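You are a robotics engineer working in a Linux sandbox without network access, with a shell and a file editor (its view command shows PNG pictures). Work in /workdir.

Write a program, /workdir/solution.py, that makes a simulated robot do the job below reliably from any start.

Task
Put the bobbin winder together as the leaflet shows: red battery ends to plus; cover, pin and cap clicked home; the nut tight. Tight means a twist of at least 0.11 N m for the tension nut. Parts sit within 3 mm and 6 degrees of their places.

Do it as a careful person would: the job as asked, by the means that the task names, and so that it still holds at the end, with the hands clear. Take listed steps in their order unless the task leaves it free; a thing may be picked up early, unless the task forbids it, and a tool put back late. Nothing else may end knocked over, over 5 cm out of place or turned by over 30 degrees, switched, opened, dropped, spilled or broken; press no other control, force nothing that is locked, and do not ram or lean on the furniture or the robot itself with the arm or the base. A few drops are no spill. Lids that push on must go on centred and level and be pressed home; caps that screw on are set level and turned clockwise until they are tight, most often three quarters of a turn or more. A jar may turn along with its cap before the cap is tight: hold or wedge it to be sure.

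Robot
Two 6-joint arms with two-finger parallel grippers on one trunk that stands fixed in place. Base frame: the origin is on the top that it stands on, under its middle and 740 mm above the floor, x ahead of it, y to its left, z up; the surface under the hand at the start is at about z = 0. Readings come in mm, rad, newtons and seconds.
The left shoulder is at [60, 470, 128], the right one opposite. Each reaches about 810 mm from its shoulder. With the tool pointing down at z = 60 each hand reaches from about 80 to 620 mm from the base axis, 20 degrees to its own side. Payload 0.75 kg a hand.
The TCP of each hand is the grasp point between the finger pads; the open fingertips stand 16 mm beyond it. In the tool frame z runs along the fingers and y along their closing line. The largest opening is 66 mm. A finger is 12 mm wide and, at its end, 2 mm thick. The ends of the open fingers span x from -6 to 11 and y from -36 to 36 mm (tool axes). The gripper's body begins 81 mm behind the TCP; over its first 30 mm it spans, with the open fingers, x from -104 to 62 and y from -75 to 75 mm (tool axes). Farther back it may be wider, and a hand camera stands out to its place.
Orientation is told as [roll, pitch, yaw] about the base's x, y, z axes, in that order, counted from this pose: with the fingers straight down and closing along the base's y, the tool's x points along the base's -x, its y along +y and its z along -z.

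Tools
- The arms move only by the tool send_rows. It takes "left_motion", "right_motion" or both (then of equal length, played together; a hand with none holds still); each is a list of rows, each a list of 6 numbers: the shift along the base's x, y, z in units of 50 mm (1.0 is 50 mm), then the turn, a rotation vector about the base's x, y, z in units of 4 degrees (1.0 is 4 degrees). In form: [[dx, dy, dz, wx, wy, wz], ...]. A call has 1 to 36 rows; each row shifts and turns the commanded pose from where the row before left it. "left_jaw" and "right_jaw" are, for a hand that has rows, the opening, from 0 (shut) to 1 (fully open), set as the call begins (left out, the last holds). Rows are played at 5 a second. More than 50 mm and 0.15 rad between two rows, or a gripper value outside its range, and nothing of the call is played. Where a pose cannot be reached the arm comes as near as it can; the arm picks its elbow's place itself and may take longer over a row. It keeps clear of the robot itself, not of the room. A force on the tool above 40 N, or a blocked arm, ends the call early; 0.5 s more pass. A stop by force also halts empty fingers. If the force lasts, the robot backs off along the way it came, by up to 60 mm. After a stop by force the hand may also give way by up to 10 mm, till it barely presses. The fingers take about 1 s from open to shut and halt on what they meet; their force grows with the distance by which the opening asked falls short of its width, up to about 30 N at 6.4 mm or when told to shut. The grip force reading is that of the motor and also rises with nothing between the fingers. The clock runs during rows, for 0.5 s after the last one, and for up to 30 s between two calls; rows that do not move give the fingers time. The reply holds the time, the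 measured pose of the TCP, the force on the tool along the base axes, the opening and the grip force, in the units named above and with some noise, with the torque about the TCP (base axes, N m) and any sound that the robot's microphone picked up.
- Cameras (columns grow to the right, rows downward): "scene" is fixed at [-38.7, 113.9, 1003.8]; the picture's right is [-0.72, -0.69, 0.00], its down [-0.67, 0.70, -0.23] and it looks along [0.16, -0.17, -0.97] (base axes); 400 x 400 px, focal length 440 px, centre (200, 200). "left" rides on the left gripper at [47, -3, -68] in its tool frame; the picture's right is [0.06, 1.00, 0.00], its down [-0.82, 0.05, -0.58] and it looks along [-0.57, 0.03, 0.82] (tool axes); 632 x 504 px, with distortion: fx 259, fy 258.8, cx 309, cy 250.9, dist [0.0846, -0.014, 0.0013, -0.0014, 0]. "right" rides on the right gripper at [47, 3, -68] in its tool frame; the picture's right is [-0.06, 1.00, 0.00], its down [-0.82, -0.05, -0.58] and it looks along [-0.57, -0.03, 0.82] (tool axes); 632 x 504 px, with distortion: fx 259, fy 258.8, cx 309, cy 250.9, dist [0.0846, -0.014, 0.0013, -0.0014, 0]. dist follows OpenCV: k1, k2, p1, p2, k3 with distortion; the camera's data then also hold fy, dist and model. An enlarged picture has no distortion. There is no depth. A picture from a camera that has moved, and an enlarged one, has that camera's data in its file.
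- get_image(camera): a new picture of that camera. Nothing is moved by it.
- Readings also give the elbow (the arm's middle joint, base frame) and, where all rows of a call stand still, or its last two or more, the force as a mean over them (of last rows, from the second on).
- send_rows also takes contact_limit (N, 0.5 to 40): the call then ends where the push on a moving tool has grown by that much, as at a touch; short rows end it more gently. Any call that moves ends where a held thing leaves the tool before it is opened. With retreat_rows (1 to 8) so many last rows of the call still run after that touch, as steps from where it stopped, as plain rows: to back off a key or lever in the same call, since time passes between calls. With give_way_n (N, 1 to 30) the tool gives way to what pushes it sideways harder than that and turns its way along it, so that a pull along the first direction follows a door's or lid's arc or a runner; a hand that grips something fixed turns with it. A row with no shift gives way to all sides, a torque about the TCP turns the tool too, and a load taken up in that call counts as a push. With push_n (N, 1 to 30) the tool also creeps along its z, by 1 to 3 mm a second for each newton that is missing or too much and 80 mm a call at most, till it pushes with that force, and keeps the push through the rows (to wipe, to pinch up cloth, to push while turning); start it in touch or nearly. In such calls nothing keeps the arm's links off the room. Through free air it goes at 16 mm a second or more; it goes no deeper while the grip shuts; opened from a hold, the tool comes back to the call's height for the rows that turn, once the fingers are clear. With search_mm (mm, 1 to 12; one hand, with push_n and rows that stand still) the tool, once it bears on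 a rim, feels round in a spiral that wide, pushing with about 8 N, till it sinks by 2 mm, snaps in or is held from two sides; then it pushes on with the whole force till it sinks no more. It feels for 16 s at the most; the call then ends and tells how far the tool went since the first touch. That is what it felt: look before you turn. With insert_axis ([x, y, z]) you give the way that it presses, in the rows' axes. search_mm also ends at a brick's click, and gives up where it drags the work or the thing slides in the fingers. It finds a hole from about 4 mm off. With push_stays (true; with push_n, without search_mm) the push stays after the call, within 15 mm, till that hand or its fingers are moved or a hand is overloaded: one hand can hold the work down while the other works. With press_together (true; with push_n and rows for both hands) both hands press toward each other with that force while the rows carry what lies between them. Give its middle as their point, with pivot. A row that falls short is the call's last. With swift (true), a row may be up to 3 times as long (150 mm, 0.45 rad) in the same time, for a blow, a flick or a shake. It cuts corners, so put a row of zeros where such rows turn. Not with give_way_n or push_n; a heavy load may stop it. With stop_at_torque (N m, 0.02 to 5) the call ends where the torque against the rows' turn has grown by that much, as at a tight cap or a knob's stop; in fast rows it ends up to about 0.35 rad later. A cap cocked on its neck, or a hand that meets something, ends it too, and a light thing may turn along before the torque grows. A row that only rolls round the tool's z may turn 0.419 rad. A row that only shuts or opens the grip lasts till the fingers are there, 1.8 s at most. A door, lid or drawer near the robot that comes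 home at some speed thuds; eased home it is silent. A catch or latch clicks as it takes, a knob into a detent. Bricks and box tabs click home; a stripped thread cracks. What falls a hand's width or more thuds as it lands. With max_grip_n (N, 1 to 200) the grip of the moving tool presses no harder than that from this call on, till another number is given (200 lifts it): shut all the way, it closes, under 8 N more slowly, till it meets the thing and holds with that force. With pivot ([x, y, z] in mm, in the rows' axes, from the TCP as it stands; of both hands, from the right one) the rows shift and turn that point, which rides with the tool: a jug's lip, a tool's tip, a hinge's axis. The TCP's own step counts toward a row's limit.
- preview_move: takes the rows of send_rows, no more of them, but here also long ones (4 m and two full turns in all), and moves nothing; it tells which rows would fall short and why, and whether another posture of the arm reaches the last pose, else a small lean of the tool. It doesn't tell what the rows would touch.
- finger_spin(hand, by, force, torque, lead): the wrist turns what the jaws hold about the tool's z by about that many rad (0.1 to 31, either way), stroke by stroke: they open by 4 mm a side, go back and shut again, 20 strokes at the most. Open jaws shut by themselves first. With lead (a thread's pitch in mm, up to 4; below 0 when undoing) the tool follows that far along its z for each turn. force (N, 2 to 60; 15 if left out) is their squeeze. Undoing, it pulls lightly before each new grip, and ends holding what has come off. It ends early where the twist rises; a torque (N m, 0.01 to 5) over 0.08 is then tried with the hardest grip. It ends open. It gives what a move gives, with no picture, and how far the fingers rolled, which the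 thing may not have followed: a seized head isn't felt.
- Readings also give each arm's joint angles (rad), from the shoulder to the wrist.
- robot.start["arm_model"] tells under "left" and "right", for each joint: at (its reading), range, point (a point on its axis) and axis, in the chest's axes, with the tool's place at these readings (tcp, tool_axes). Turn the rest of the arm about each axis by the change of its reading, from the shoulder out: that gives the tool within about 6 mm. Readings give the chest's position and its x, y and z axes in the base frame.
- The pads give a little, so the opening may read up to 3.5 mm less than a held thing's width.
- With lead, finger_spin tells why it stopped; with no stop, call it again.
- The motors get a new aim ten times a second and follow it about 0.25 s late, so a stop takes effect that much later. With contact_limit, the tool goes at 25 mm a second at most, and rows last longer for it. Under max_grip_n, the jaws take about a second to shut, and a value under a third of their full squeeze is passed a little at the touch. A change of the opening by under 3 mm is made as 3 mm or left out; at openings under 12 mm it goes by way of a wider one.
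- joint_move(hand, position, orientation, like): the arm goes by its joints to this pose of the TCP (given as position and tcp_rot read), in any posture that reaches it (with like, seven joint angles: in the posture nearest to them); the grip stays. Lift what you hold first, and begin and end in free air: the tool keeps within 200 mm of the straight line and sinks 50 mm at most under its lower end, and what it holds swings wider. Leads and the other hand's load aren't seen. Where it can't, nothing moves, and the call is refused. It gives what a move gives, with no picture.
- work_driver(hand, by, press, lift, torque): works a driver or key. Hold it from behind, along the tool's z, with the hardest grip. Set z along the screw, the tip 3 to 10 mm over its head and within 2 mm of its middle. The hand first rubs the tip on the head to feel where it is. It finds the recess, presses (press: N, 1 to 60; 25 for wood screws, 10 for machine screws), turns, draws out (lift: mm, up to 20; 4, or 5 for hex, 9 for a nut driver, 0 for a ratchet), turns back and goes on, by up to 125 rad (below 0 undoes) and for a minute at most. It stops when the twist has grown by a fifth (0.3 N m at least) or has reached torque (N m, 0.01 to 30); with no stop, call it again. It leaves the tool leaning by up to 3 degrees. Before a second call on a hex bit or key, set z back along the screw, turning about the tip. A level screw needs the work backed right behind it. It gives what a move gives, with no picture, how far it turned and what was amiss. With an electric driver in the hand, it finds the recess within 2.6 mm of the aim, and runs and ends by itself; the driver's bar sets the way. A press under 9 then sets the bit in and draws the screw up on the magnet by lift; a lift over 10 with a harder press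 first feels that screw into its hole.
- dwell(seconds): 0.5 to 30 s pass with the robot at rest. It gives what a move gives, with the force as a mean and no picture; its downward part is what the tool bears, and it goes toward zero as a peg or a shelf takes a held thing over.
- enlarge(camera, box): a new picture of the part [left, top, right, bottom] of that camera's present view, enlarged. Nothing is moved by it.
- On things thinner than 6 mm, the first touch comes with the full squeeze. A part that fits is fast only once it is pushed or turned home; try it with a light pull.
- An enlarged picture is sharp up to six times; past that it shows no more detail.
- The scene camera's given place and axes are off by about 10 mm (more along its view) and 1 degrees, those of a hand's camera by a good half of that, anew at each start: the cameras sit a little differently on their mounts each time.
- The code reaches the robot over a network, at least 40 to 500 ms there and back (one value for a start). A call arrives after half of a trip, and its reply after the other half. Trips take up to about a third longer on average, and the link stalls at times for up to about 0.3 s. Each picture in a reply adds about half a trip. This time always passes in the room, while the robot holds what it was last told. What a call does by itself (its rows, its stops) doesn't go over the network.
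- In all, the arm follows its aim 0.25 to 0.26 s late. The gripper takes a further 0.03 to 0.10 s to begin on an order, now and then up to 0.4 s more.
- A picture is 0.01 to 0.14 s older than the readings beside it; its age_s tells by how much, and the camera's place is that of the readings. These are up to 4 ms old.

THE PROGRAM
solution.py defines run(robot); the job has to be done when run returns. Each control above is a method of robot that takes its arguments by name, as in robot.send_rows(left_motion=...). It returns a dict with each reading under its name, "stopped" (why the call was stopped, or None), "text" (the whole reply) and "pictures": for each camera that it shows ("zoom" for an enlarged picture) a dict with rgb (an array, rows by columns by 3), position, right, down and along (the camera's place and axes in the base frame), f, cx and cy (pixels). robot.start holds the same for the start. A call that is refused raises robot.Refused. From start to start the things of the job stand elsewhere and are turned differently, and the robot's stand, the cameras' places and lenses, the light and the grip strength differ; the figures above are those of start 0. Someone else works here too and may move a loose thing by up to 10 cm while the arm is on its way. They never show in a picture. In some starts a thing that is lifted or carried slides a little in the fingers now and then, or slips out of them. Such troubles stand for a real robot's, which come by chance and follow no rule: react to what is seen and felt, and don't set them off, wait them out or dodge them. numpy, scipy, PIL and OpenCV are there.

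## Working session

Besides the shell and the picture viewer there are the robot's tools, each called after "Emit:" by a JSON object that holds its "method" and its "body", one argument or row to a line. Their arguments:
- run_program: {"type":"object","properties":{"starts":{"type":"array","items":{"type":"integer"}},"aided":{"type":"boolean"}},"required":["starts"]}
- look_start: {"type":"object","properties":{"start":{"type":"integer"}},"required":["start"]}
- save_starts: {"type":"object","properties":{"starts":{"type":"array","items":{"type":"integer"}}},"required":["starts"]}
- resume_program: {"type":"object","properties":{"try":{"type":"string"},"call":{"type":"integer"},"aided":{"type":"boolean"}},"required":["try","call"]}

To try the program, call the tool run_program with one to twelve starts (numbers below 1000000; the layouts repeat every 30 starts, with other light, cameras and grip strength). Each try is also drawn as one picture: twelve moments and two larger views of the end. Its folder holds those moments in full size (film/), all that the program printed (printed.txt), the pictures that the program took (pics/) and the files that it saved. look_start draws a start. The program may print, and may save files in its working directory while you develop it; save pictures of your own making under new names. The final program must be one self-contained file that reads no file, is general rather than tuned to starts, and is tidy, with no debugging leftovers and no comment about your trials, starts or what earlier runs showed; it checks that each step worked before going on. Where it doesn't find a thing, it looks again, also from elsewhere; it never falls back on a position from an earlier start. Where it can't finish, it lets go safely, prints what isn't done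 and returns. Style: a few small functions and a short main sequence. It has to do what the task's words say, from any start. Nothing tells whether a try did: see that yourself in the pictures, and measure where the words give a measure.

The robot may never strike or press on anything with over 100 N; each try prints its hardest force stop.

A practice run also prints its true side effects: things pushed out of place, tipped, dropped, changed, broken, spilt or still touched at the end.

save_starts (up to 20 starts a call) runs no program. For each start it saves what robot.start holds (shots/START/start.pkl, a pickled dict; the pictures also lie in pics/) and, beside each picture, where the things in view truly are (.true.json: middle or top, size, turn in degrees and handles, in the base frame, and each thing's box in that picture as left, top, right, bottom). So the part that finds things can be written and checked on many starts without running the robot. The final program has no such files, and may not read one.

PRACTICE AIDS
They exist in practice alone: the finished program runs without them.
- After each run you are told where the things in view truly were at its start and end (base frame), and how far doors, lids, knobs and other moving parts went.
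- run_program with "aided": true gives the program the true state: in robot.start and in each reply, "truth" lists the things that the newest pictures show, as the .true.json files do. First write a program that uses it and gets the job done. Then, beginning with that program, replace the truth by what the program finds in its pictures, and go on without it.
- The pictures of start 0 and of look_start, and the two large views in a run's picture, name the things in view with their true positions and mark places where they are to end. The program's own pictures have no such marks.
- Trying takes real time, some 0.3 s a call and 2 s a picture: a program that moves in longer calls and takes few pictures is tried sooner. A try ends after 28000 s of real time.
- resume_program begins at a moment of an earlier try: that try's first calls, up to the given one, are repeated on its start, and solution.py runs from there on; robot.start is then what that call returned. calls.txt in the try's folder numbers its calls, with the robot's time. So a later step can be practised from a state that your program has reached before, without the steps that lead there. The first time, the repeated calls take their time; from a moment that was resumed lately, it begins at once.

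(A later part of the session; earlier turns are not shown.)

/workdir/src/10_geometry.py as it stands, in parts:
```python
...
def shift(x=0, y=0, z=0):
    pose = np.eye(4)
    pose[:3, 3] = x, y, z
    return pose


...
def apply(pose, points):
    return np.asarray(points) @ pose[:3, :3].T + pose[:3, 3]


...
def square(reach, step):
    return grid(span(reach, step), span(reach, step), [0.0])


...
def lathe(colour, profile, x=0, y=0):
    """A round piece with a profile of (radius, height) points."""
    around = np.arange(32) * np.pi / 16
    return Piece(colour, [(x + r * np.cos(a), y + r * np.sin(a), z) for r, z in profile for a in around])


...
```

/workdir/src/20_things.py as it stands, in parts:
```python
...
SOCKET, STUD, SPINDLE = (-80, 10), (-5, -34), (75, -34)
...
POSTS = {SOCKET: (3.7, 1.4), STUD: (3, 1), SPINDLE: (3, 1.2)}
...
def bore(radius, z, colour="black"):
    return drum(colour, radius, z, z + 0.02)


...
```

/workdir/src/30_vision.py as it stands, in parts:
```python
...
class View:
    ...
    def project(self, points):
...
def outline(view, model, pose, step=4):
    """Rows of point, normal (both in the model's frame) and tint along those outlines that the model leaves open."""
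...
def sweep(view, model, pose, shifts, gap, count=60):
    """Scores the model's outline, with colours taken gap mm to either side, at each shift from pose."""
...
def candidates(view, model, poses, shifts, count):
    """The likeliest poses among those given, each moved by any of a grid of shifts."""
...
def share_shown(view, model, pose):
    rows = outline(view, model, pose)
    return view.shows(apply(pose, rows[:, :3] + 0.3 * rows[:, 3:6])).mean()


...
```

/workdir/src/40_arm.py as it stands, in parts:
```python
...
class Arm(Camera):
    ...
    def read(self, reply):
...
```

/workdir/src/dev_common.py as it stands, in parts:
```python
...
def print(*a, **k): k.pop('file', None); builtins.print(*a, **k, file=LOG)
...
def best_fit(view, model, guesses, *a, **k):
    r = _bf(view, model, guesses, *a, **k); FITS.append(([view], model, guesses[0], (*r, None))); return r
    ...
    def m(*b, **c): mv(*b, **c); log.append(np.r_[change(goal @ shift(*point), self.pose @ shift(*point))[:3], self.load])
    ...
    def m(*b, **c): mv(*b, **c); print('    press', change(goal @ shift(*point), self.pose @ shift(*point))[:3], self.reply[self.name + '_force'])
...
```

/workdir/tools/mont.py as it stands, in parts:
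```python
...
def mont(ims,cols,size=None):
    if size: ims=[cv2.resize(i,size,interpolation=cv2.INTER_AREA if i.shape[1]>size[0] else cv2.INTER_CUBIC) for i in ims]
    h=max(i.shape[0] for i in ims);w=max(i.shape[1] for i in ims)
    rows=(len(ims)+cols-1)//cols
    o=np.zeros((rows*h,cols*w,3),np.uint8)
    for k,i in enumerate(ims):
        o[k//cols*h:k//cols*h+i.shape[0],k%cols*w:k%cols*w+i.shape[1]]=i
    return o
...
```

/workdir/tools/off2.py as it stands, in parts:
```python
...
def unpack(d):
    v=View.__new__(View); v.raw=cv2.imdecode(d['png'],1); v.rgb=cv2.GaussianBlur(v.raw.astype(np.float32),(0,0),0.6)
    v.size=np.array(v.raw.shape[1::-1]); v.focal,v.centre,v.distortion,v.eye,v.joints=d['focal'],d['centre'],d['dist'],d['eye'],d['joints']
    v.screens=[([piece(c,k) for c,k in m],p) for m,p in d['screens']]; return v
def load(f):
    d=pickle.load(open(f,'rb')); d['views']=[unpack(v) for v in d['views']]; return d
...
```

View /tmp/m.png

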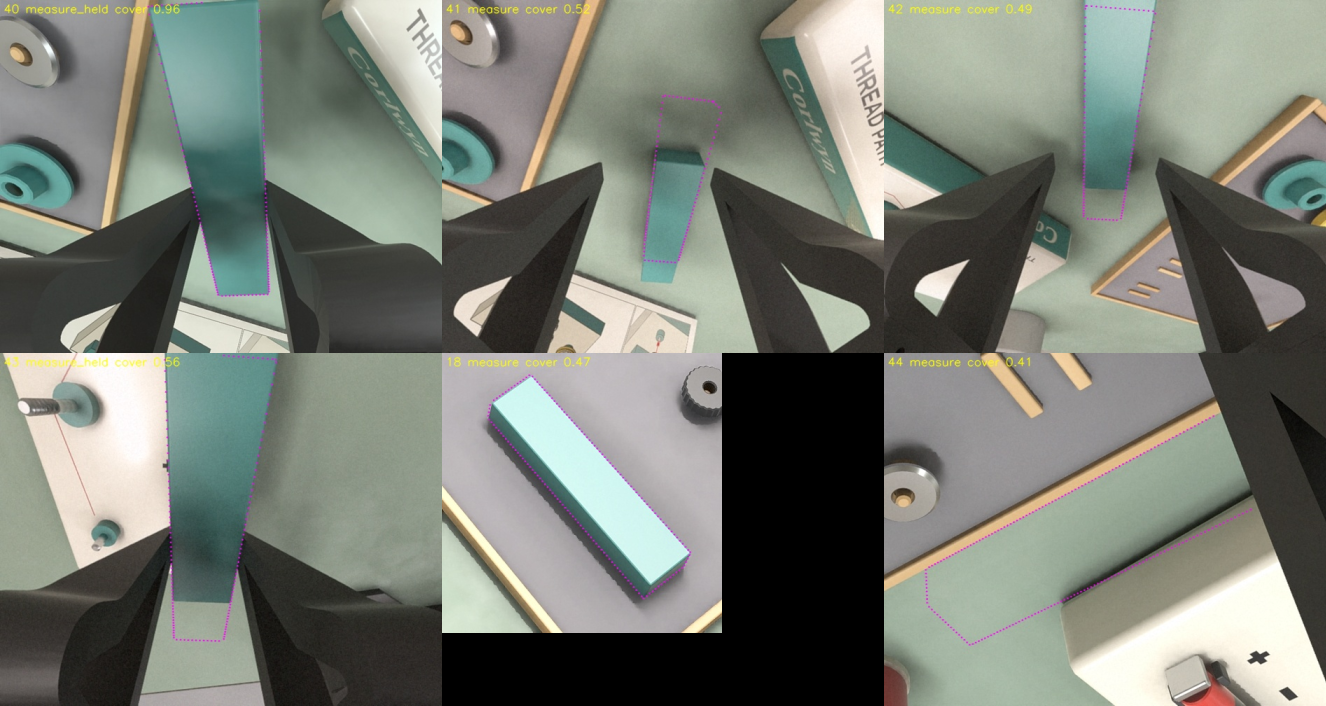

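```bash
cd /workdir; L=runs/030_start46/log.txt; n=$(grep -n "SETBACK the rest" $L | head -1 | cut -d: -f1); sed -n "$((n-22)),$((n+8))p" $L | cut -c1-175; grep -B4 -A6 "SETBACK the right arm cannot" $L | cut -c1-150; for s in 46 49 54; do grep -B1 "SETBACK the pin is not" runs/030_start$s/log.txt | head -1;  done; grep -B1 -A6 "SETBACK the cap is not" runs/030_start55/log.txt | cut -c1-140;  grep -B1 -A6 "SETBACK the nut is not" runs/030_start48/log.txt | cut -c1-140; grep -B1 -A3 "SETBACK the pin has" runs/030_start51/log.txt | cut -c1-140
```

```text
install pin  t=775 cpu=130 call=399
-- advance rest call 399 t=775
take fit left rest 4.5 lean 10 t=775 cpu=130
  [071] measure l rest q=0.52 s=1.0 at (282.1,-99.5,15.2) tilt 0.0 d=(0.1,-1,0.2,0,0,0)
    lower l (0.4,1.2,10.6|2) (1.0,-0.9,1.8|2) (0.0,0.7,-3.6|1)
    width 44.5 46 23.4
-- advance rest call 408 t=793
    width 44.5 46 23.2
  [072] measure_held l rest q=0.93 s=0.9 at (132.9,153.4,175.3) tilt 0.3 d=(-0.8,-0.1,1.4,0.2,-0.3,0)
  [073] measure_body l  q=0.90 s=0.3 at (199.7,200,1) tilt 0.3 d=(0.2,0.1,1.1,-0.1,-0.3,0)
  [074] measure_post l  q=0.30 s=1.0 at (134.3,151.5,134.7) tilt 0.3 d=(-0.4,-0.8,0,0,0,0)
    lower l (-0.3,0.2,88.4|2) (0.0,-0.5,84.7|3) (-0.2,-0.9,84.0|11)
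    lower l (0.1,0.5,87.8|2) (0.3,0.4,83.9|3) (0.3,0.4,83.7|9)
    lower l (0.0,0.4,89.3|3) (0.1,-0.4,84.6|2) (-0.2,-0.3,84.0|10)
    lower l (0.0,0.2,87.7|2) (0.0,0.3,84.7|2) (0.1,0.1,84.0|12)
    lower l (-0.3,0.1,88.1|2) (-0.3,0.2,84.3|3) (-0.3,0.1,83.8|11)
    lower l (-0.2,0.6,87.6|2) (-0.2,-0.2,84.1|2) (-0.1,0.2,83.1|2) (-0.1,0.0,81.7|3) (-0.0,0.1,80.2|3) (-0.3,0.1,77.9|2) (-0.4,0.4,76.0|2) (-0.2,-0.3,69.0|2) (-0.1,0.2,62.6|2)
    lower l (-0.0,0.7,86.8|2) (0.1,-0.3,82.1|2) (0.1,-0.8,78.4|2) (-0.1,-0.3,73.9|2) (-0.0,-0.8,67.2|3) (0.0,-0.3,60.6|3) (-0.1,-0.7,53.2|3) (0.0,-1.0,45.5|3) (0.1,-1.4,38.9|3
    lower l (-1.2,0.1,84.4|2) (-0.9,-0.6,79.7|2) (-1.1,0.0,74.4|2) (-0.7,-0.1,64.9|2) (-1.0,0.4,58.1|2) (-1.0,0.5,50.9|2) (-1.0,0.6,43.6|3) (-0.7,0.6,37.2|2) (-0.8,0.5,30.6|2)
    lower l (-1.2,-0.1,83.7|2) (-1.1,-0.1,79.0|3) (-0.8,0.3,71.3|3) (-1.1,0.9,63.6|3) (-0.6,0.4,57.3|2) (-0.9,0.7,50.2|3) (-0.5,0.0,42.5|2) (-0.2,-0.1,35.5|4) (0.3,0.2,28.9|2)
    lower l (-1.7,0.1,82.6|4) (-1.4,-0.3,76.4|2) (-0.9,-0.5,63.4|2) (-0.8,-0.0,56.3|2) (-0.5,-0.1,48.6|3) (-0.7,-0.5,41.5|2) (-0.5,-0.5,35.3|2) (-0.5,-0.9,27.8|3) (-0.2,-1.2,2
    lower l (-1.1,0.2,78.5|3) (-1.0,-0.0,69.5|3) (-1.3,-0.0,62.7|3) (-1.2,0.0,55.6|3) (-1.3,0.2,47.6|3) (-0.9,-0.0,33.4|2) (-0.6,0.7,19.1|3) (0.0,0.8,8.5|16)
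SETBACK the rest does not go into its seat
Trying again: the rest does not go into its seat.
-- advance rest call 576 t=1090
    width 44.5 46 22.4
  [075] measure_held l rest q=0.86 s=0.9 at (132.4,155.3,161.8) tilt 0.7 d=(-0.8,0.1,-8.4,-0.1,0.4,0)
  [076] measure_body l  q=0.96 s=0.3 at (199,199.7,0.5) tilt 0.3 d=(-0.7,0.2,-0.5,0.2,0.1,-0.1)
  [077] measure_post l  q=0.47 s=1.0 at (135.3,151.7,134.4) tilt 0.2 d=(1,-1.2,0,-0.1,0,0)
    lower l (0.5,-1.0,88.8|3) (-0.1,-0.0,85.2|3) (-0.1,0.1,84.3|2) (-0.5,-0.9,83.8|9)
    lower l (-0.2,-0.5,88.9|3) (0.5,-0.3,85.6|2) (0.8,-0.7,83.9|7)
install spool  t=1243 cpu=139 call=671
-- advance cap call 671 t=1243
take relay right cap 8.0 lean 30 t=1243 cpu=141
  [084] measure r cap q=0.91 s=1.0 at (24.2,-169.5,2) tilt 3.2 d=(-0.6,0.7,2.5,-2.4,-2.2,0)
SETBACK the right arm cannot go straight there
Trying again: the right arm cannot go straight there.
-- advance cap call 677 t=1265
take relay right cap 10.8 lean 42 t=1265 cpu=142
  [085] measure r cap q=0.79 s=1.0 at (24.8,-169.4,1.7) tilt 0.5 d=(0.6,0.1,-0.3,2,1.8,0)
    lower r (0.9,0.7,14.0|3) (0.5,0.2,2.4|2) (0.5,0.3,0.1|2)
    width 16.8 17.4 25.0
  [064] measure l pin q=0.17 s=0.6 at (253.3,48.9,0.1) tilt 0.1 d=(0.2,0.4,0,0,0,0)
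  [053] measure l pin q=0.27 s=1.0 at (344,50.5,0.1) tilt 0.1 d=(-14.7,18.6,0,0,0,0)
  [052] measure l pin q=0.07 s=0.6 at (241.5,39.2,0.1) tilt 0.0 d=(0.5,0.6,0,0,0,0)
  [070] measure l cap q=0.00 s=1.0 at (265.8,0.5,0.3) tilt 2.0 d=(0.5,0.2,0.3,0.2,2,0)
SETBACK the cap is not where it was
Trying again: the cap is not where it was.
  [071] measure s cap q=0.09 s=1.0 at (282.3,-93.2,15) tilt 1.2 d=(2.9,-4.9,0,-1.2,0.4,0)
  [072] measure s cap q=1.00 s=1.0 at (315.4,84.1,1.7) tilt 1.5 d=(-0.4,-0.4,1.1,0,0.6,0)
search_small scene [('cap', [315.0, 84.0, 2.0])] t=811 cpu=92 call=541
-- advance cap call 541 t=811
take fit left cap 2.3 lean 1 t=811 cpu=92
  [098] measure l nut q=0.00 s=1.0 at (253.7,-59.9,0) tilt 0.0 d=(0,0,0,0,0,0)
SETBACK the nut is not where it was
Trying again: the nut is not where it was.
  [099] measure s nut q=0.15 s=1.0 at (317.4,-290.6,8) tilt 0.9 d=(-0.8,-4.4,0,0.5,0.7,0)
  [100] measure s nut q=0.83 s=1.0 at (333.7,-46.2,0) tilt 1.1 d=(0.1,-0.1,0,-0.3,-0.7,0)
search_small scene [('nut', [334.0, -46.0, 0.0])] t=1284 cpu=136 call=732
-- advance nut call 732 t=1284
take relay right nut 1.4 lean 1 t=1284 cpu=138
  [052] measure l pin q=0.33 s=0.8 at (265.8,45.6,0.2) tilt 0.0 d=(-1.5,-16.3,0,0,0,0)
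SETBACK the pin has moved
Trying again: the pin has moved.
-- advance pin call 312 t=612
take fit left pin 1.1 lean 0 t=612 cpu=75
  [053] measure l pin q=0.83 s=0.6 at (256.4,33.2,0.3) tilt 0.0 d=(-2.2,15.4,0,0,0,0)
SETBACK the pin has moved
Trying again: the pin has moved.
-- advance pin call 316 t=624
take fit left pin 1.6 lean 0 t=624 cpu=75
```

```bash
cd /workdir; L=runs/030_start46/log.txt; n=$(grep -n "SETBACK the rest" $L | head -1 | cut -d: -f1); sed -n "$((n-6)),$((n-1))p;$((n+9)),$((n+12))p" $L | awk '{printf "%d: ",NF; for(i=(NF>6?NF-4:3);i<=NF;i++) printf "%s ",$i; print ""}'; cat > /tmp/h14.py <<'E'
exec(open('/workdir/tools/off2.py').read())
ims=[]
for x in sys.argv[1:]:
    d=load(f'/workdir/runs/{x}.pkl'); v=d['views'][-1]; r,bev=POSTS[SOCKET] if d['pose'][2,3]>100 else POSTS[STUD]
    model=[lathe("metal", [(r, -10), (r, -bev), (r - bev, 0)]), bore(r - bev, 0, "metal")]
    c=v.project(d['pose'][:3,3]); h=45; k=300/(2*h)
    im=cv2.resize(cv2.getRectSubPix(np.ascontiguousarray((255*(v.raw[...,::-1]/255.)**.8).astype(np.uint8)),(2*h,2*h),(float(c[0]),float(c[1]))),(300,300),interpolation=cv2.INTER_CUBIC)
    for u in v.project(apply(d['pose'],outline(v,model,d['pose'],4)[:,:3])): cv2.circle(im,tuple(np.round(((u-c+h)*k-.5)*8).astype(int)),8,(255,0,255),-1,cv2.LINE_AA,3)
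    cv2.putText(im,x[-7:]+' %.2f'%d['q']+' %.1f,%.1f'%tuple((d['pose']-d['guess'])[:2,3]),(5,18),0,.55,(0,255,255),2); ims.append(im)
cv2.imwrite('/tmp/m.png',mont(ims,5))
E
python /tmp/h14.py $(grep -H measure_post runs/0{29,30}_start*/log.txt | awk '{split($5,a,"="); if (a[2]<0.56) print $1, $2}' | sed 's/runs\///; s/log.txt: \[/f/; s/\]//' | head -20)
```

```text
19: (-0.0,0.0,33.0|2) (-0.1,-0.1,26.5|2) (-0.5,-0.2,17.8|2) (-0.5,0.1,11.7|2) (-0.6,0.1,11.1|10) 
16: (0.1,-1.6,31.3|3) (0.2,-1.6,24.9|4) (0.5,-2.0,18.7|4) (0.6,-2.1,11.9|4) (0.7,-2.4,10.4|13) 
14: (-0.7,0.6,37.2|2) (-0.8,0.5,30.6|2) (-0.8,0.4,22.3|2) (-1.0,0.5,15.2|3) (-0.9,-0.0,9.8|15) 
14: (-0.2,-0.1,35.5|4) (0.3,0.2,28.9|2) (0.3,-0.5,22.3|4) (0.9,-0.7,14.9|3) (1.1,-1.0,9.6|12) 
12: (-0.7,-0.5,41.5|2) (-0.5,-0.5,35.3|2) (-0.5,-0.9,27.8|3) (-0.2,-1.2,20.0|3) (-0.1,-1.8,9.4|15) 
10: (-1.2,0.0,55.6|3) (-1.3,0.2,47.6|3) (-0.9,-0.0,33.4|2) (-0.6,0.7,19.1|3) (0.0,0.8,8.5|16) 
24: (0.4,0.2,6.2|4) (0.4,0.1,4.0|4) (0.5,0.1,2.3|4) (0.6,-0.2,0.3|7) (0.6,-0.3,-0.0|13) 
11: at (132.8,152.4,50.7) tilt 0.3 d=(-0.8,0.4,0.3,0,0,0) 
5: t=1166 cpu=136 call=626 
6: spool call 626 t=1166 
```

View /tmp/m.png

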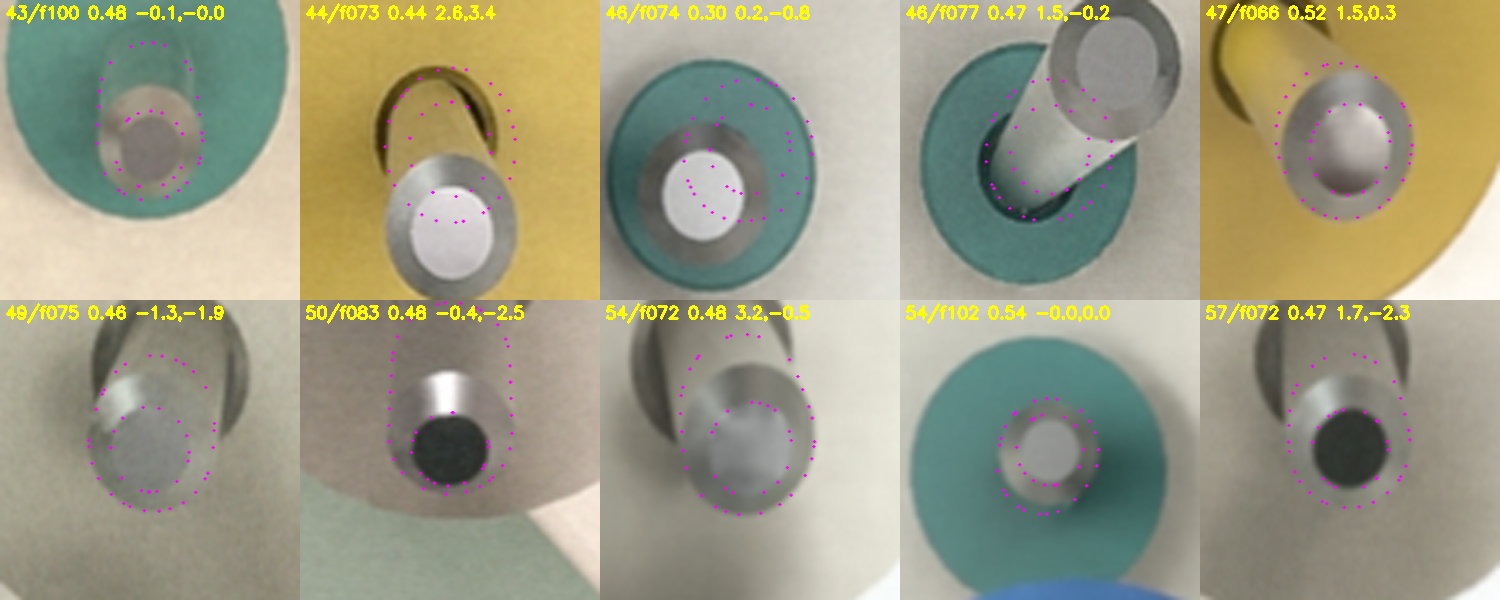

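```bash
cd /workdir; cat > /tmp/h15.py <<'E'
exec(open('/workdir/tools/off2.py').read())
R=[]
for f in sorted(glob.glob('/workdir/runs/029_start*/f*.pkl')+glob.glob('/workdir/runs/030_start*/f*.pkl')):
    d=pickle.load(open(f,'rb'))
    if d['kind']!='measure_post': continue
    v=unpack(d['views'][-1]); top=d['guess']; pin=top[2,3]>100; r,bev=POSTS[SOCKET] if pin else POSTS[STUD] if top[2,3]>70 else POSTS[SPINDLE]
    model=[bore(r,-bev,'metal'),bore(r-bev,0,'metal')]
    gs=[top,*candidates(v,model,[top],square(8 if pin else 3,0.5),2)]
    sc=sweep(v,model,top,square(8 if pin else 3,0.4),0.3); S=square(8 if pin else 3,0.4); gs=[top]
    for _ in range(5):
        b=sc.argmax(); gs.append(shift(*S[b])@top); sc[norm(S-S[b],axis=1)<1.2]=-1
    p,q=best_fit(v,model,gs,(1,1,.1,.01,.01,.001),(4,3,2),0.015)
    R.append((q,d['q'],f[-11:-4],(p-top)[:2,3],(d['pose']-top)[:2,3],v,model,p,pin,share_shown(v,model,p)))
print(len(R),'q',np.percentile([r[0] for r in R],[0,5,25,50]),'old',np.percentile([r[1] for r in R],[0,5,25,50]),'shown',np.percentile([r[9] for r in R],[0,5,25,50]))
print('pin off',np.sort([norm(r[3]) for r in R if r[8]]).round(1)); print('post off',np.sort([norm(r[3]) for r in R if not r[8]]).round(1)[-12:])
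ims=[]
for q,q0,n,o,o0,v,model,p,pin,sh in sorted(R,key=lambda r:r[0]-(norm(r[3]-r[4])>0.7))[:21]:
    c=v.project(p[:3,3]); h=40; k=200/(2*h)
    im=cv2.resize(cv2.getRectSubPix(np.ascontiguousarray((255*(v.raw[...,::-1]/255.)**.8).astype(np.uint8)),(2*h,2*h),(float(c[0]),float(c[1]))),(200,200),interpolation=cv2.INTER_CUBIC)
    for u in v.project(apply(p,outline(v,model,p,4)[:,:3])): cv2.circle(im,tuple(np.round(((u-c+h)*k-.5)*8).astype(int)),8,(255,0,255),-1,cv2.LINE_AA,3)
    cv2.putText(im,n+' %.2f'%q,(5,18),0,.5,(0,255,255),2); cv2.putText(im,'%.1f,%.1f|%.1f,%.1f'%(*o,*o0),(5,190),0,.5,(0,255,255),2); ims.append(im)
cv2.imwrite('/tmp/m.png',mont(ims,7))
E
python /tmp/h15.py
```

```text
118 q [0.43 0.56 0.67 0.8 ] old [0.3  0.48 0.66 0.75] shown [0.69 1.   1.   1.  ]
pin off [0.2 0.5 0.6 0.9 0.9 1.2 1.3 1.3 1.4 1.4 1.4 1.4 1.5 1.6 1.6 1.8 1.8 1.9 2.  2.2 2.2 2.3 2.3 2.5 2.5 2.6 2.6 2.7 2.8 2.9 3.2 3.2 3.2 3.3 3.3 3.3 3.4 3.5 3.5 3.8 3.9 4.  4.2 4.3 4.4 4.4]
post off [0.5 0.6 0.6 0.7 0.7 0.8 0.8 0.8 0.9 0.9 1.  1. ]
```

View /tmp/m.png

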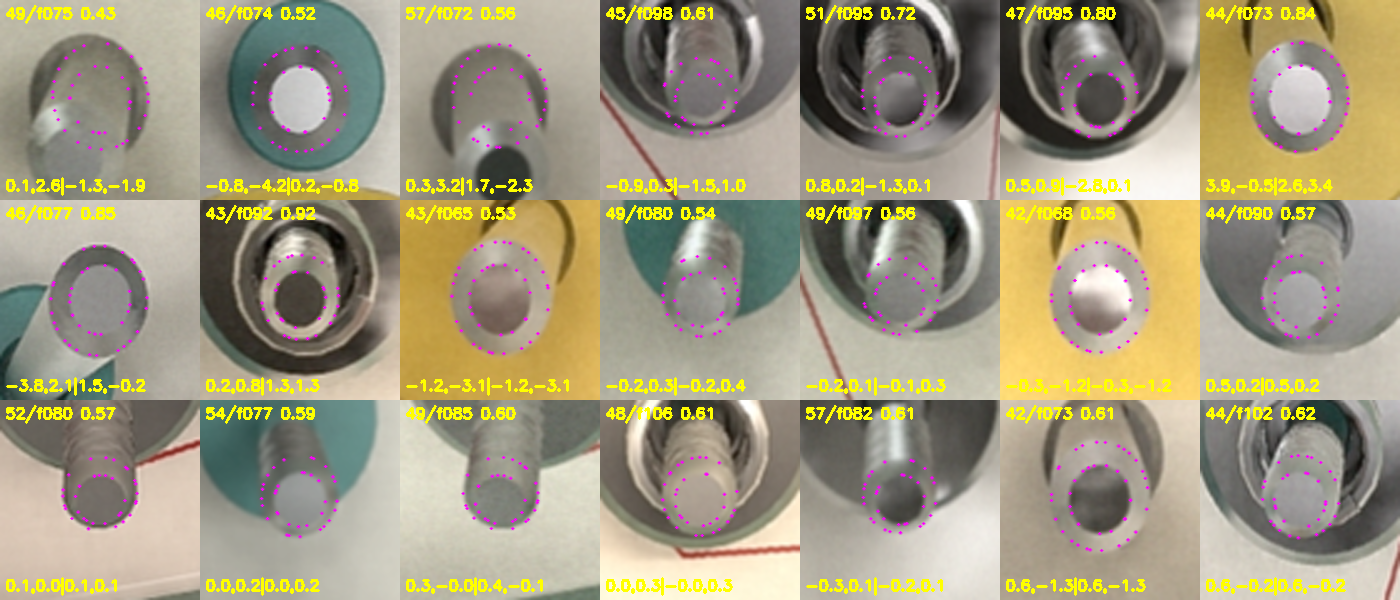

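```bash
cd /workdir && ls && wc -l src/*.py && cat src/10_geometry.py src/20_things.py
```

```text
__pycache__
dev
pics
runs
shots
solution.py
src
start0
tools
view
  141 src/10_geometry.py
   98 src/20_things.py
  212 src/30_vision.py
  205 src/40_arm.py
  124 src/50_bench.py
  288 src/60_look.py
  157 src/70_plan.py
  247 src/80_handle.py
   80 src/90_main.py
  146 src/dev_common.py
    8 src/dev_full.py
   20 src/dev_t1.py
   13 src/dev_t2.py
   14 src/dev_t3.py
   18 src/dev_t4.py
 1771 total
"""Puts the bobbin winder together.

The left arm does the fitting; the right arm passes it the parts that lie out of its reach.
Things are found and measured by fitting the outlines of convex models to the hand cameras'
pictures. Lengths are in mm and angles in rad, and poses are 4 x 4 matrices in the base frame.
"""
import itertools
from collections import namedtuple
from contextlib import suppress
from functools import cached_property, lru_cache

import cv2
import numpy as np
from numpy.linalg import inv, norm
from scipy.optimize import least_squares
from scipy.spatial import ConvexHull
from scipy.spatial.transform import Rotation

DEG = np.pi / 180


class Setback(Exception):
    """A step did not work out."""


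# ---------------------------------------------------------------- geometry

def shift(x=0, y=0, z=0):
    pose = np.eye(4)
    pose[:3, 3] = x, y, z
    return pose


def turn(x=0, y=0, z=0):
    pose = np.eye(4)
    pose[:3, :3] = cv2.Rodrigues(np.array([x, y, z], float))[0]
    return pose


def twist(six):
    """The pose made of a shift and a rotation vector."""
    return shift(*six[:3]) @ turn(*six[3:])


def change(start, end):
    """The shift and the rotation vector that lead from one pose to another."""
    spin = Rotation.from_matrix(end[:3, :3] @ start[:3, :3].T).as_rotvec()
    return np.r_[end[:3, 3] - start[:3, 3], spin]


def apply(pose, points):
    return np.asarray(points) @ pose[:3, :3].T + pose[:3, 3]


def yaw_of(pose):
    return np.arctan2(pose[1, 0], pose[0, 0])


def unit(vectors):
    return vectors / (norm(vectors, axis=-1, keepdims=True) + 1e-12)


def distance(points, point):
    ways = points - point
    return np.sqrt(np.einsum("ij,ij->i", ways, ways))


def grid(*axes):
    return np.stack(np.meshgrid(*axes, indexing="ij"), -1).reshape(-1, len(axes))


def span(reach, step):
    return np.arange(-(reach // step), reach // step + 1) * step


def square(reach, step):
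    return grid(span(reach, step), span(reach, step), [0.0])


def levelled(pose, height=0):
    return shift(*pose[:2, 3], height) @ turn(z=yaw_of(pose))


class Piece:
    """A convex piece of one colour; with no colour it only hides things and stands in the way."""

    def __init__(self, colour, corners):
        self.colour, self.corners = colour, np.array(corners, float)
        hull = ConvexHull(self.corners)
        self.planes, self.triangles = hull.equations, hull.simplices
        self.walls = np.unique(hull.equations.round(6), axis=0)
        self.middle = self.corners.mean(0)
        self.radius = norm(self.corners - self.middle, axis=1).max()
        face, k = np.nonzero(hull.neighbors > np.arange(len(hull.simplices))[:, None])
        self.edge_faces = np.c_[face, hull.neighbors[face, k]]
        self.edge_ends = np.c_[hull.simplices[face, (k + 1) % 3], hull.simplices[face, (k + 2) % 3]]

    def moved(self, pose):
        return Piece(self.colour, apply(pose, self.corners))

    def gap(self, points):
        return (points @ self.walls[:, :3].T + self.walls[:, 3]).max(1)

    def hit(self, eye, points):
        """Where the rays from eye (0) to points (1) enter the piece; infinite where they miss."""
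        entry, rays = np.full(len(points), np.inf), points - eye
        near = norm(np.cross(rays, self.middle - eye), axis=1) < self.radius * norm(rays, axis=1)
        if near.any():
            slope = rays[near] @ self.walls[:, :3].T + 1e-12
            cross = -(self.walls[:, :3] @ eye + self.walls[:, 3]) / slope
            first = np.where(slope < 0, cross, 0).max(1)
            entry[near] = np.where(first < np.where(slope > 0, cross, np.inf).min(1), first, np.inf)
        return entry

    @cached_property
    def cloud(self):
        """Points spread over the surface."""
        step, points = np.clip(self.radius / 18, 2, 9), []
        for a, b, c in self.corners[self.triangles]:
            n = int(max(norm(a - b), norm(b - c), norm(c - a)) / step * 1.5) + 2
            u = grid(*[np.linspace(0, 1, n)] * 2)
            points.append(a + u[u.sum(1) < 1.001] @ np.array([b - a, c - a]))
        points = np.vstack(points)
        return points[np.unique(np.round(points / step), axis=0, return_index=True)[1]]


def lathe(colour, profile, x=0, y=0):
    """A round piece with a profile of (radius, height) points."""
    around = np.arange(32) * np.pi / 16
    return Piece(colour, [(x + r * np.cos(a), y + r * np.sin(a), z) for r, z in profile for a in around])


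def drum(colour, radius, bottom, top, x=0, y=0, bevel=0):
    profile = [(radius - bevel, bottom), (radius, bottom + bevel), (radius, top - bevel), (radius - bevel, top)]
    return lathe(colour, sorted(set(profile)), x, y)


def box(colour, middle, size, bevel=0):
    rounding = unit(grid(*[(0, 1)] * 3)[1:])
    return Piece(colour, [np.add(middle, side * (np.divide(size, 2) - bevel + bevel * way))
                          for side in grid(*[(-1, 1)] * 3) for way in rounding])


# ---------------------------------------------------------------- the things and their places

DECK, TRAY_FLOOR = 36, 8
SOCKET, STUD, SPINDLE = (-80, 10), (-5, -34), (75, -34)
# The radius and the bevel of the posts that the parts are threaded on.
POSTS = {SOCKET: (3.7, 1.4), STUD: (3, 1), SPINDLE: (3, 1.2)}
DOWN = turn(y=np.pi)


def bore(radius, z, colour="black"):
    return drum(colour, radius, z, z + 0.02)


def body_model():
    model = [box("white", (0, 0, DECK / 2), (240, 140, DECK), 4),
             drum("teal", 11, DECK, 50, *SOCKET), drum("teal", 10, DECK, 46, *STUD), drum("teal", 9, DECK, 46, *SPINDLE),
             lathe("metal", [(3, 46), (3, 82.5), (2, 84)], *STUD), lathe("metal", [(3, 46), (3, 60.5), (2, 62)], *SPINDLE)]
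    model += [box("black", (40 + x, 36 + y, DECK + 3.5), (5.8, 2.9, 7)) for x in (-47, -8.8, 8.8, 47) for y in (-9.15, 9.15)]
    model += [box("metal", (40 + x, 36, DECK + 6), (4, 14, 12)) for x in (-55.8, 0, 55.8)]
    for x in (0, -55.8):
        model += [box("black", (x + 54.6, 16.1, DECK), (8.1, 3.5, 0.1)),
                  box("black", (x + 80.7, 13.8, DECK), (7.8, 2.7, 0.1)), box("black", (x + 80.7, 13.8, DECK), (2.7, 7.8, 0.1))]
    return model


def tray_model():
    model = [box(None, (0, 0, 3.95), (279, 259, 7.9)), drum("wood", 10.5, TRAY_FLOOR, 25, 100, 90)]
    for side in (-1, 1):
        model += [box("wood", (0, side * 128, 10), (280, 4, 4)), box("wood", (0, side * 130, 4), (280, 0.1, 8)),
                  box("wood", (side * 138, 0, 10), (4, 260, 4)), box("wood", (side * 140, 0, 4), (0.1, 260, 8))]
        model += [box("wood", (-90, y + side * 9, 9.5), (30, 4.8, 3)) for y in (-35, -90)]
    model += [drum("wood", 2.5, TRAY_FLOOR, 14, x, 25) for x in (0, 50)]
    model += [drum(None, 8, TRAY_FLOOR, 14, x, y) for x, y in ((-100, 90), (-35, 90), (-100, 25), (-50, 25), (100, 25))]
    return model + [drum(None, 3, 14, 22, x, y) for x, y in ((-100, 90), (-35, 90), (-100, 25), (-50, 25), (100, 25))]


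def leaflet_model():
    sheet = [(x, y + back, z) for x in (-210, 210) for y, z in ((-96, 0), (52, 265)) for back in (0, 2)]
    return [Piece("white", sheet), Piece(None, [(x, y, z) for x in (-190, 190) for y, z in ((-85, 0), (94, 0), (45, 235))])]


class Thing:
    """Something on the table. Its frame has the origin in the middle of its underside.

    A part is gripped across its width at the height bite, the fingertips going depth beyond that.
    """

    def __init__(self, name, model, width=0, bite=0, depth=0, symmetry="round", squeeze=25):
        self.name, self.model, self.symmetry = name, model, symmetry
        self.width, self.bite, self.depth, self.squeeze = width, bite, depth, squeeze
        self.corners = np.vstack([piece.corners for piece in model])
        self.height = self.corners[:, 2].max()
        self.pose = self.seat = None
        self.missed = []

    @cached_property
    def cloud(self):
        return np.vstack([piece.cloud for piece in self.model])

    def width_in(self, hold):
        """The width between the fingers; a battery may also be held by its ends."""
        return np.ptp(self.corners[:, 0]) + 1 if self.symmetry == "roll" and abs(hold[0, 1]) > 0.7 else self.width


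def make_things():
    along_x = shift(z=7) @ turn(y=np.pi / 2)
    battery = [drum("black", 7, -25, 8).moved(along_x), drum("red", 7, 8, 24).moved(along_x)]
    disc = [lathe("metal", [(11.3, 0), (12.65, 2), (11.3, 4)]), bore(11.3, 4, "metal"), bore(4.1, 4.02, "metal")]
    spool = [drum("red", 17.8, 2.3, 53.7), drum("metal", 19, 0, 2.3), drum("metal", 19, 53.7, 56), bore(5.2, 56, "metal")]
    things = [
        Thing("body", body_model(), symmetry=None), Thing("tray", tray_model(), symmetry=None),
        Thing("leaflet", leaflet_model(), symmetry=None),
        Thing("first battery", battery, 14, 7, 3.5, "roll"), Thing("second battery", battery, 14, 7, 3.5, "roll"),
        Thing("cover", [box("teal", (0, 0, 9.5), (123, 28.6, 19), 0.5)], 28.6, 13, 7, "half"),
        Thing("pin", [drum("metal", 3.7, 0, 98, bevel=1.4), bore(2.3, 98, "metal")], 7.4, 80, 10),
        Thing("rest", [drum("yellow", 23, 0, 7, bevel=0.8), bore(5.3, 7, "metal")], 46, 3.5, 5),
        Thing("spool", spool, 37, 46, 10),
        Thing("cap", [drum("teal", 20, 0, 4, bevel=0.6), drum("teal", 8.7, 4, 16, bevel=0.6), bore(4.1, 16)], 17.4, 11, 5),
        Thing("first disc", disc, 25, 2, 4), Thing("second disc", disc, 25, 2, 4),
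        Thing("spring", [drum("metal", 6.2, 0, 14, bevel=0.5), bore(4.8, 14, "metal")], 12.6, 8, 5, squeeze=15),
        Thing("nut", [drum("black", 13.1, 5, 15, bevel=0.5), drum(None, 9.5, 0, 5), bore(3.9, 15, "metal")], 26.6, 10, 5),
        Thing("bobbin", [drum("blue", 12.7, 0, 1), drum(None, 6, 1, 10), drum("blue", 12.7, 10, 11), bore(3.8, 11)], 25.2, 5.5, 7)]
    return {thing.name: thing for thing in things}


TRAY_PLACES = {"first battery": (-90, -35, 8), "second battery": (-90, -90, 8), "cover": (50, -65, 8),
               "pin": (100, 90, 8), "rest": (-35, 90, 15), "cap": (-100, 90, 15), "first disc": (-100, 25, 16),
               "second disc": (-50, 25, 16), "spring": (0, 25, 8), "nut": (50, 25, 8), "bobbin": (100, 25, 14)}

# In the leaflet's order: the part's place on the body, how far above it the part meets the rim of its seat,
# and how far above it the part may stop before it is fastened or let go.
SEATS = {"first battery": ((12, 36, DECK), 12, 3), "second battery": ((68, 36, DECK), 12, 3),
         "cover": ((40, 36, DECK), 14, 3.5), "pin": ((*SOCKET, DECK), 14, 10), "rest": ((*SOCKET, 50), 84, 3.5),
         "spool": ((*SOCKET, 57), 77, 4), "cap": ((*SOCKET, 113), 21, 4), "first disc": ((*STUD, 46), 38, 3.5),
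         "second disc": ((*STUD, 50), 34, 12), "spring": ((*STUD, 54), 30, 4), "nut": ((*STUD, 68), 16, 9),
         "bobbin": ((*SPINDLE, 46), 16, 3.5)}
```

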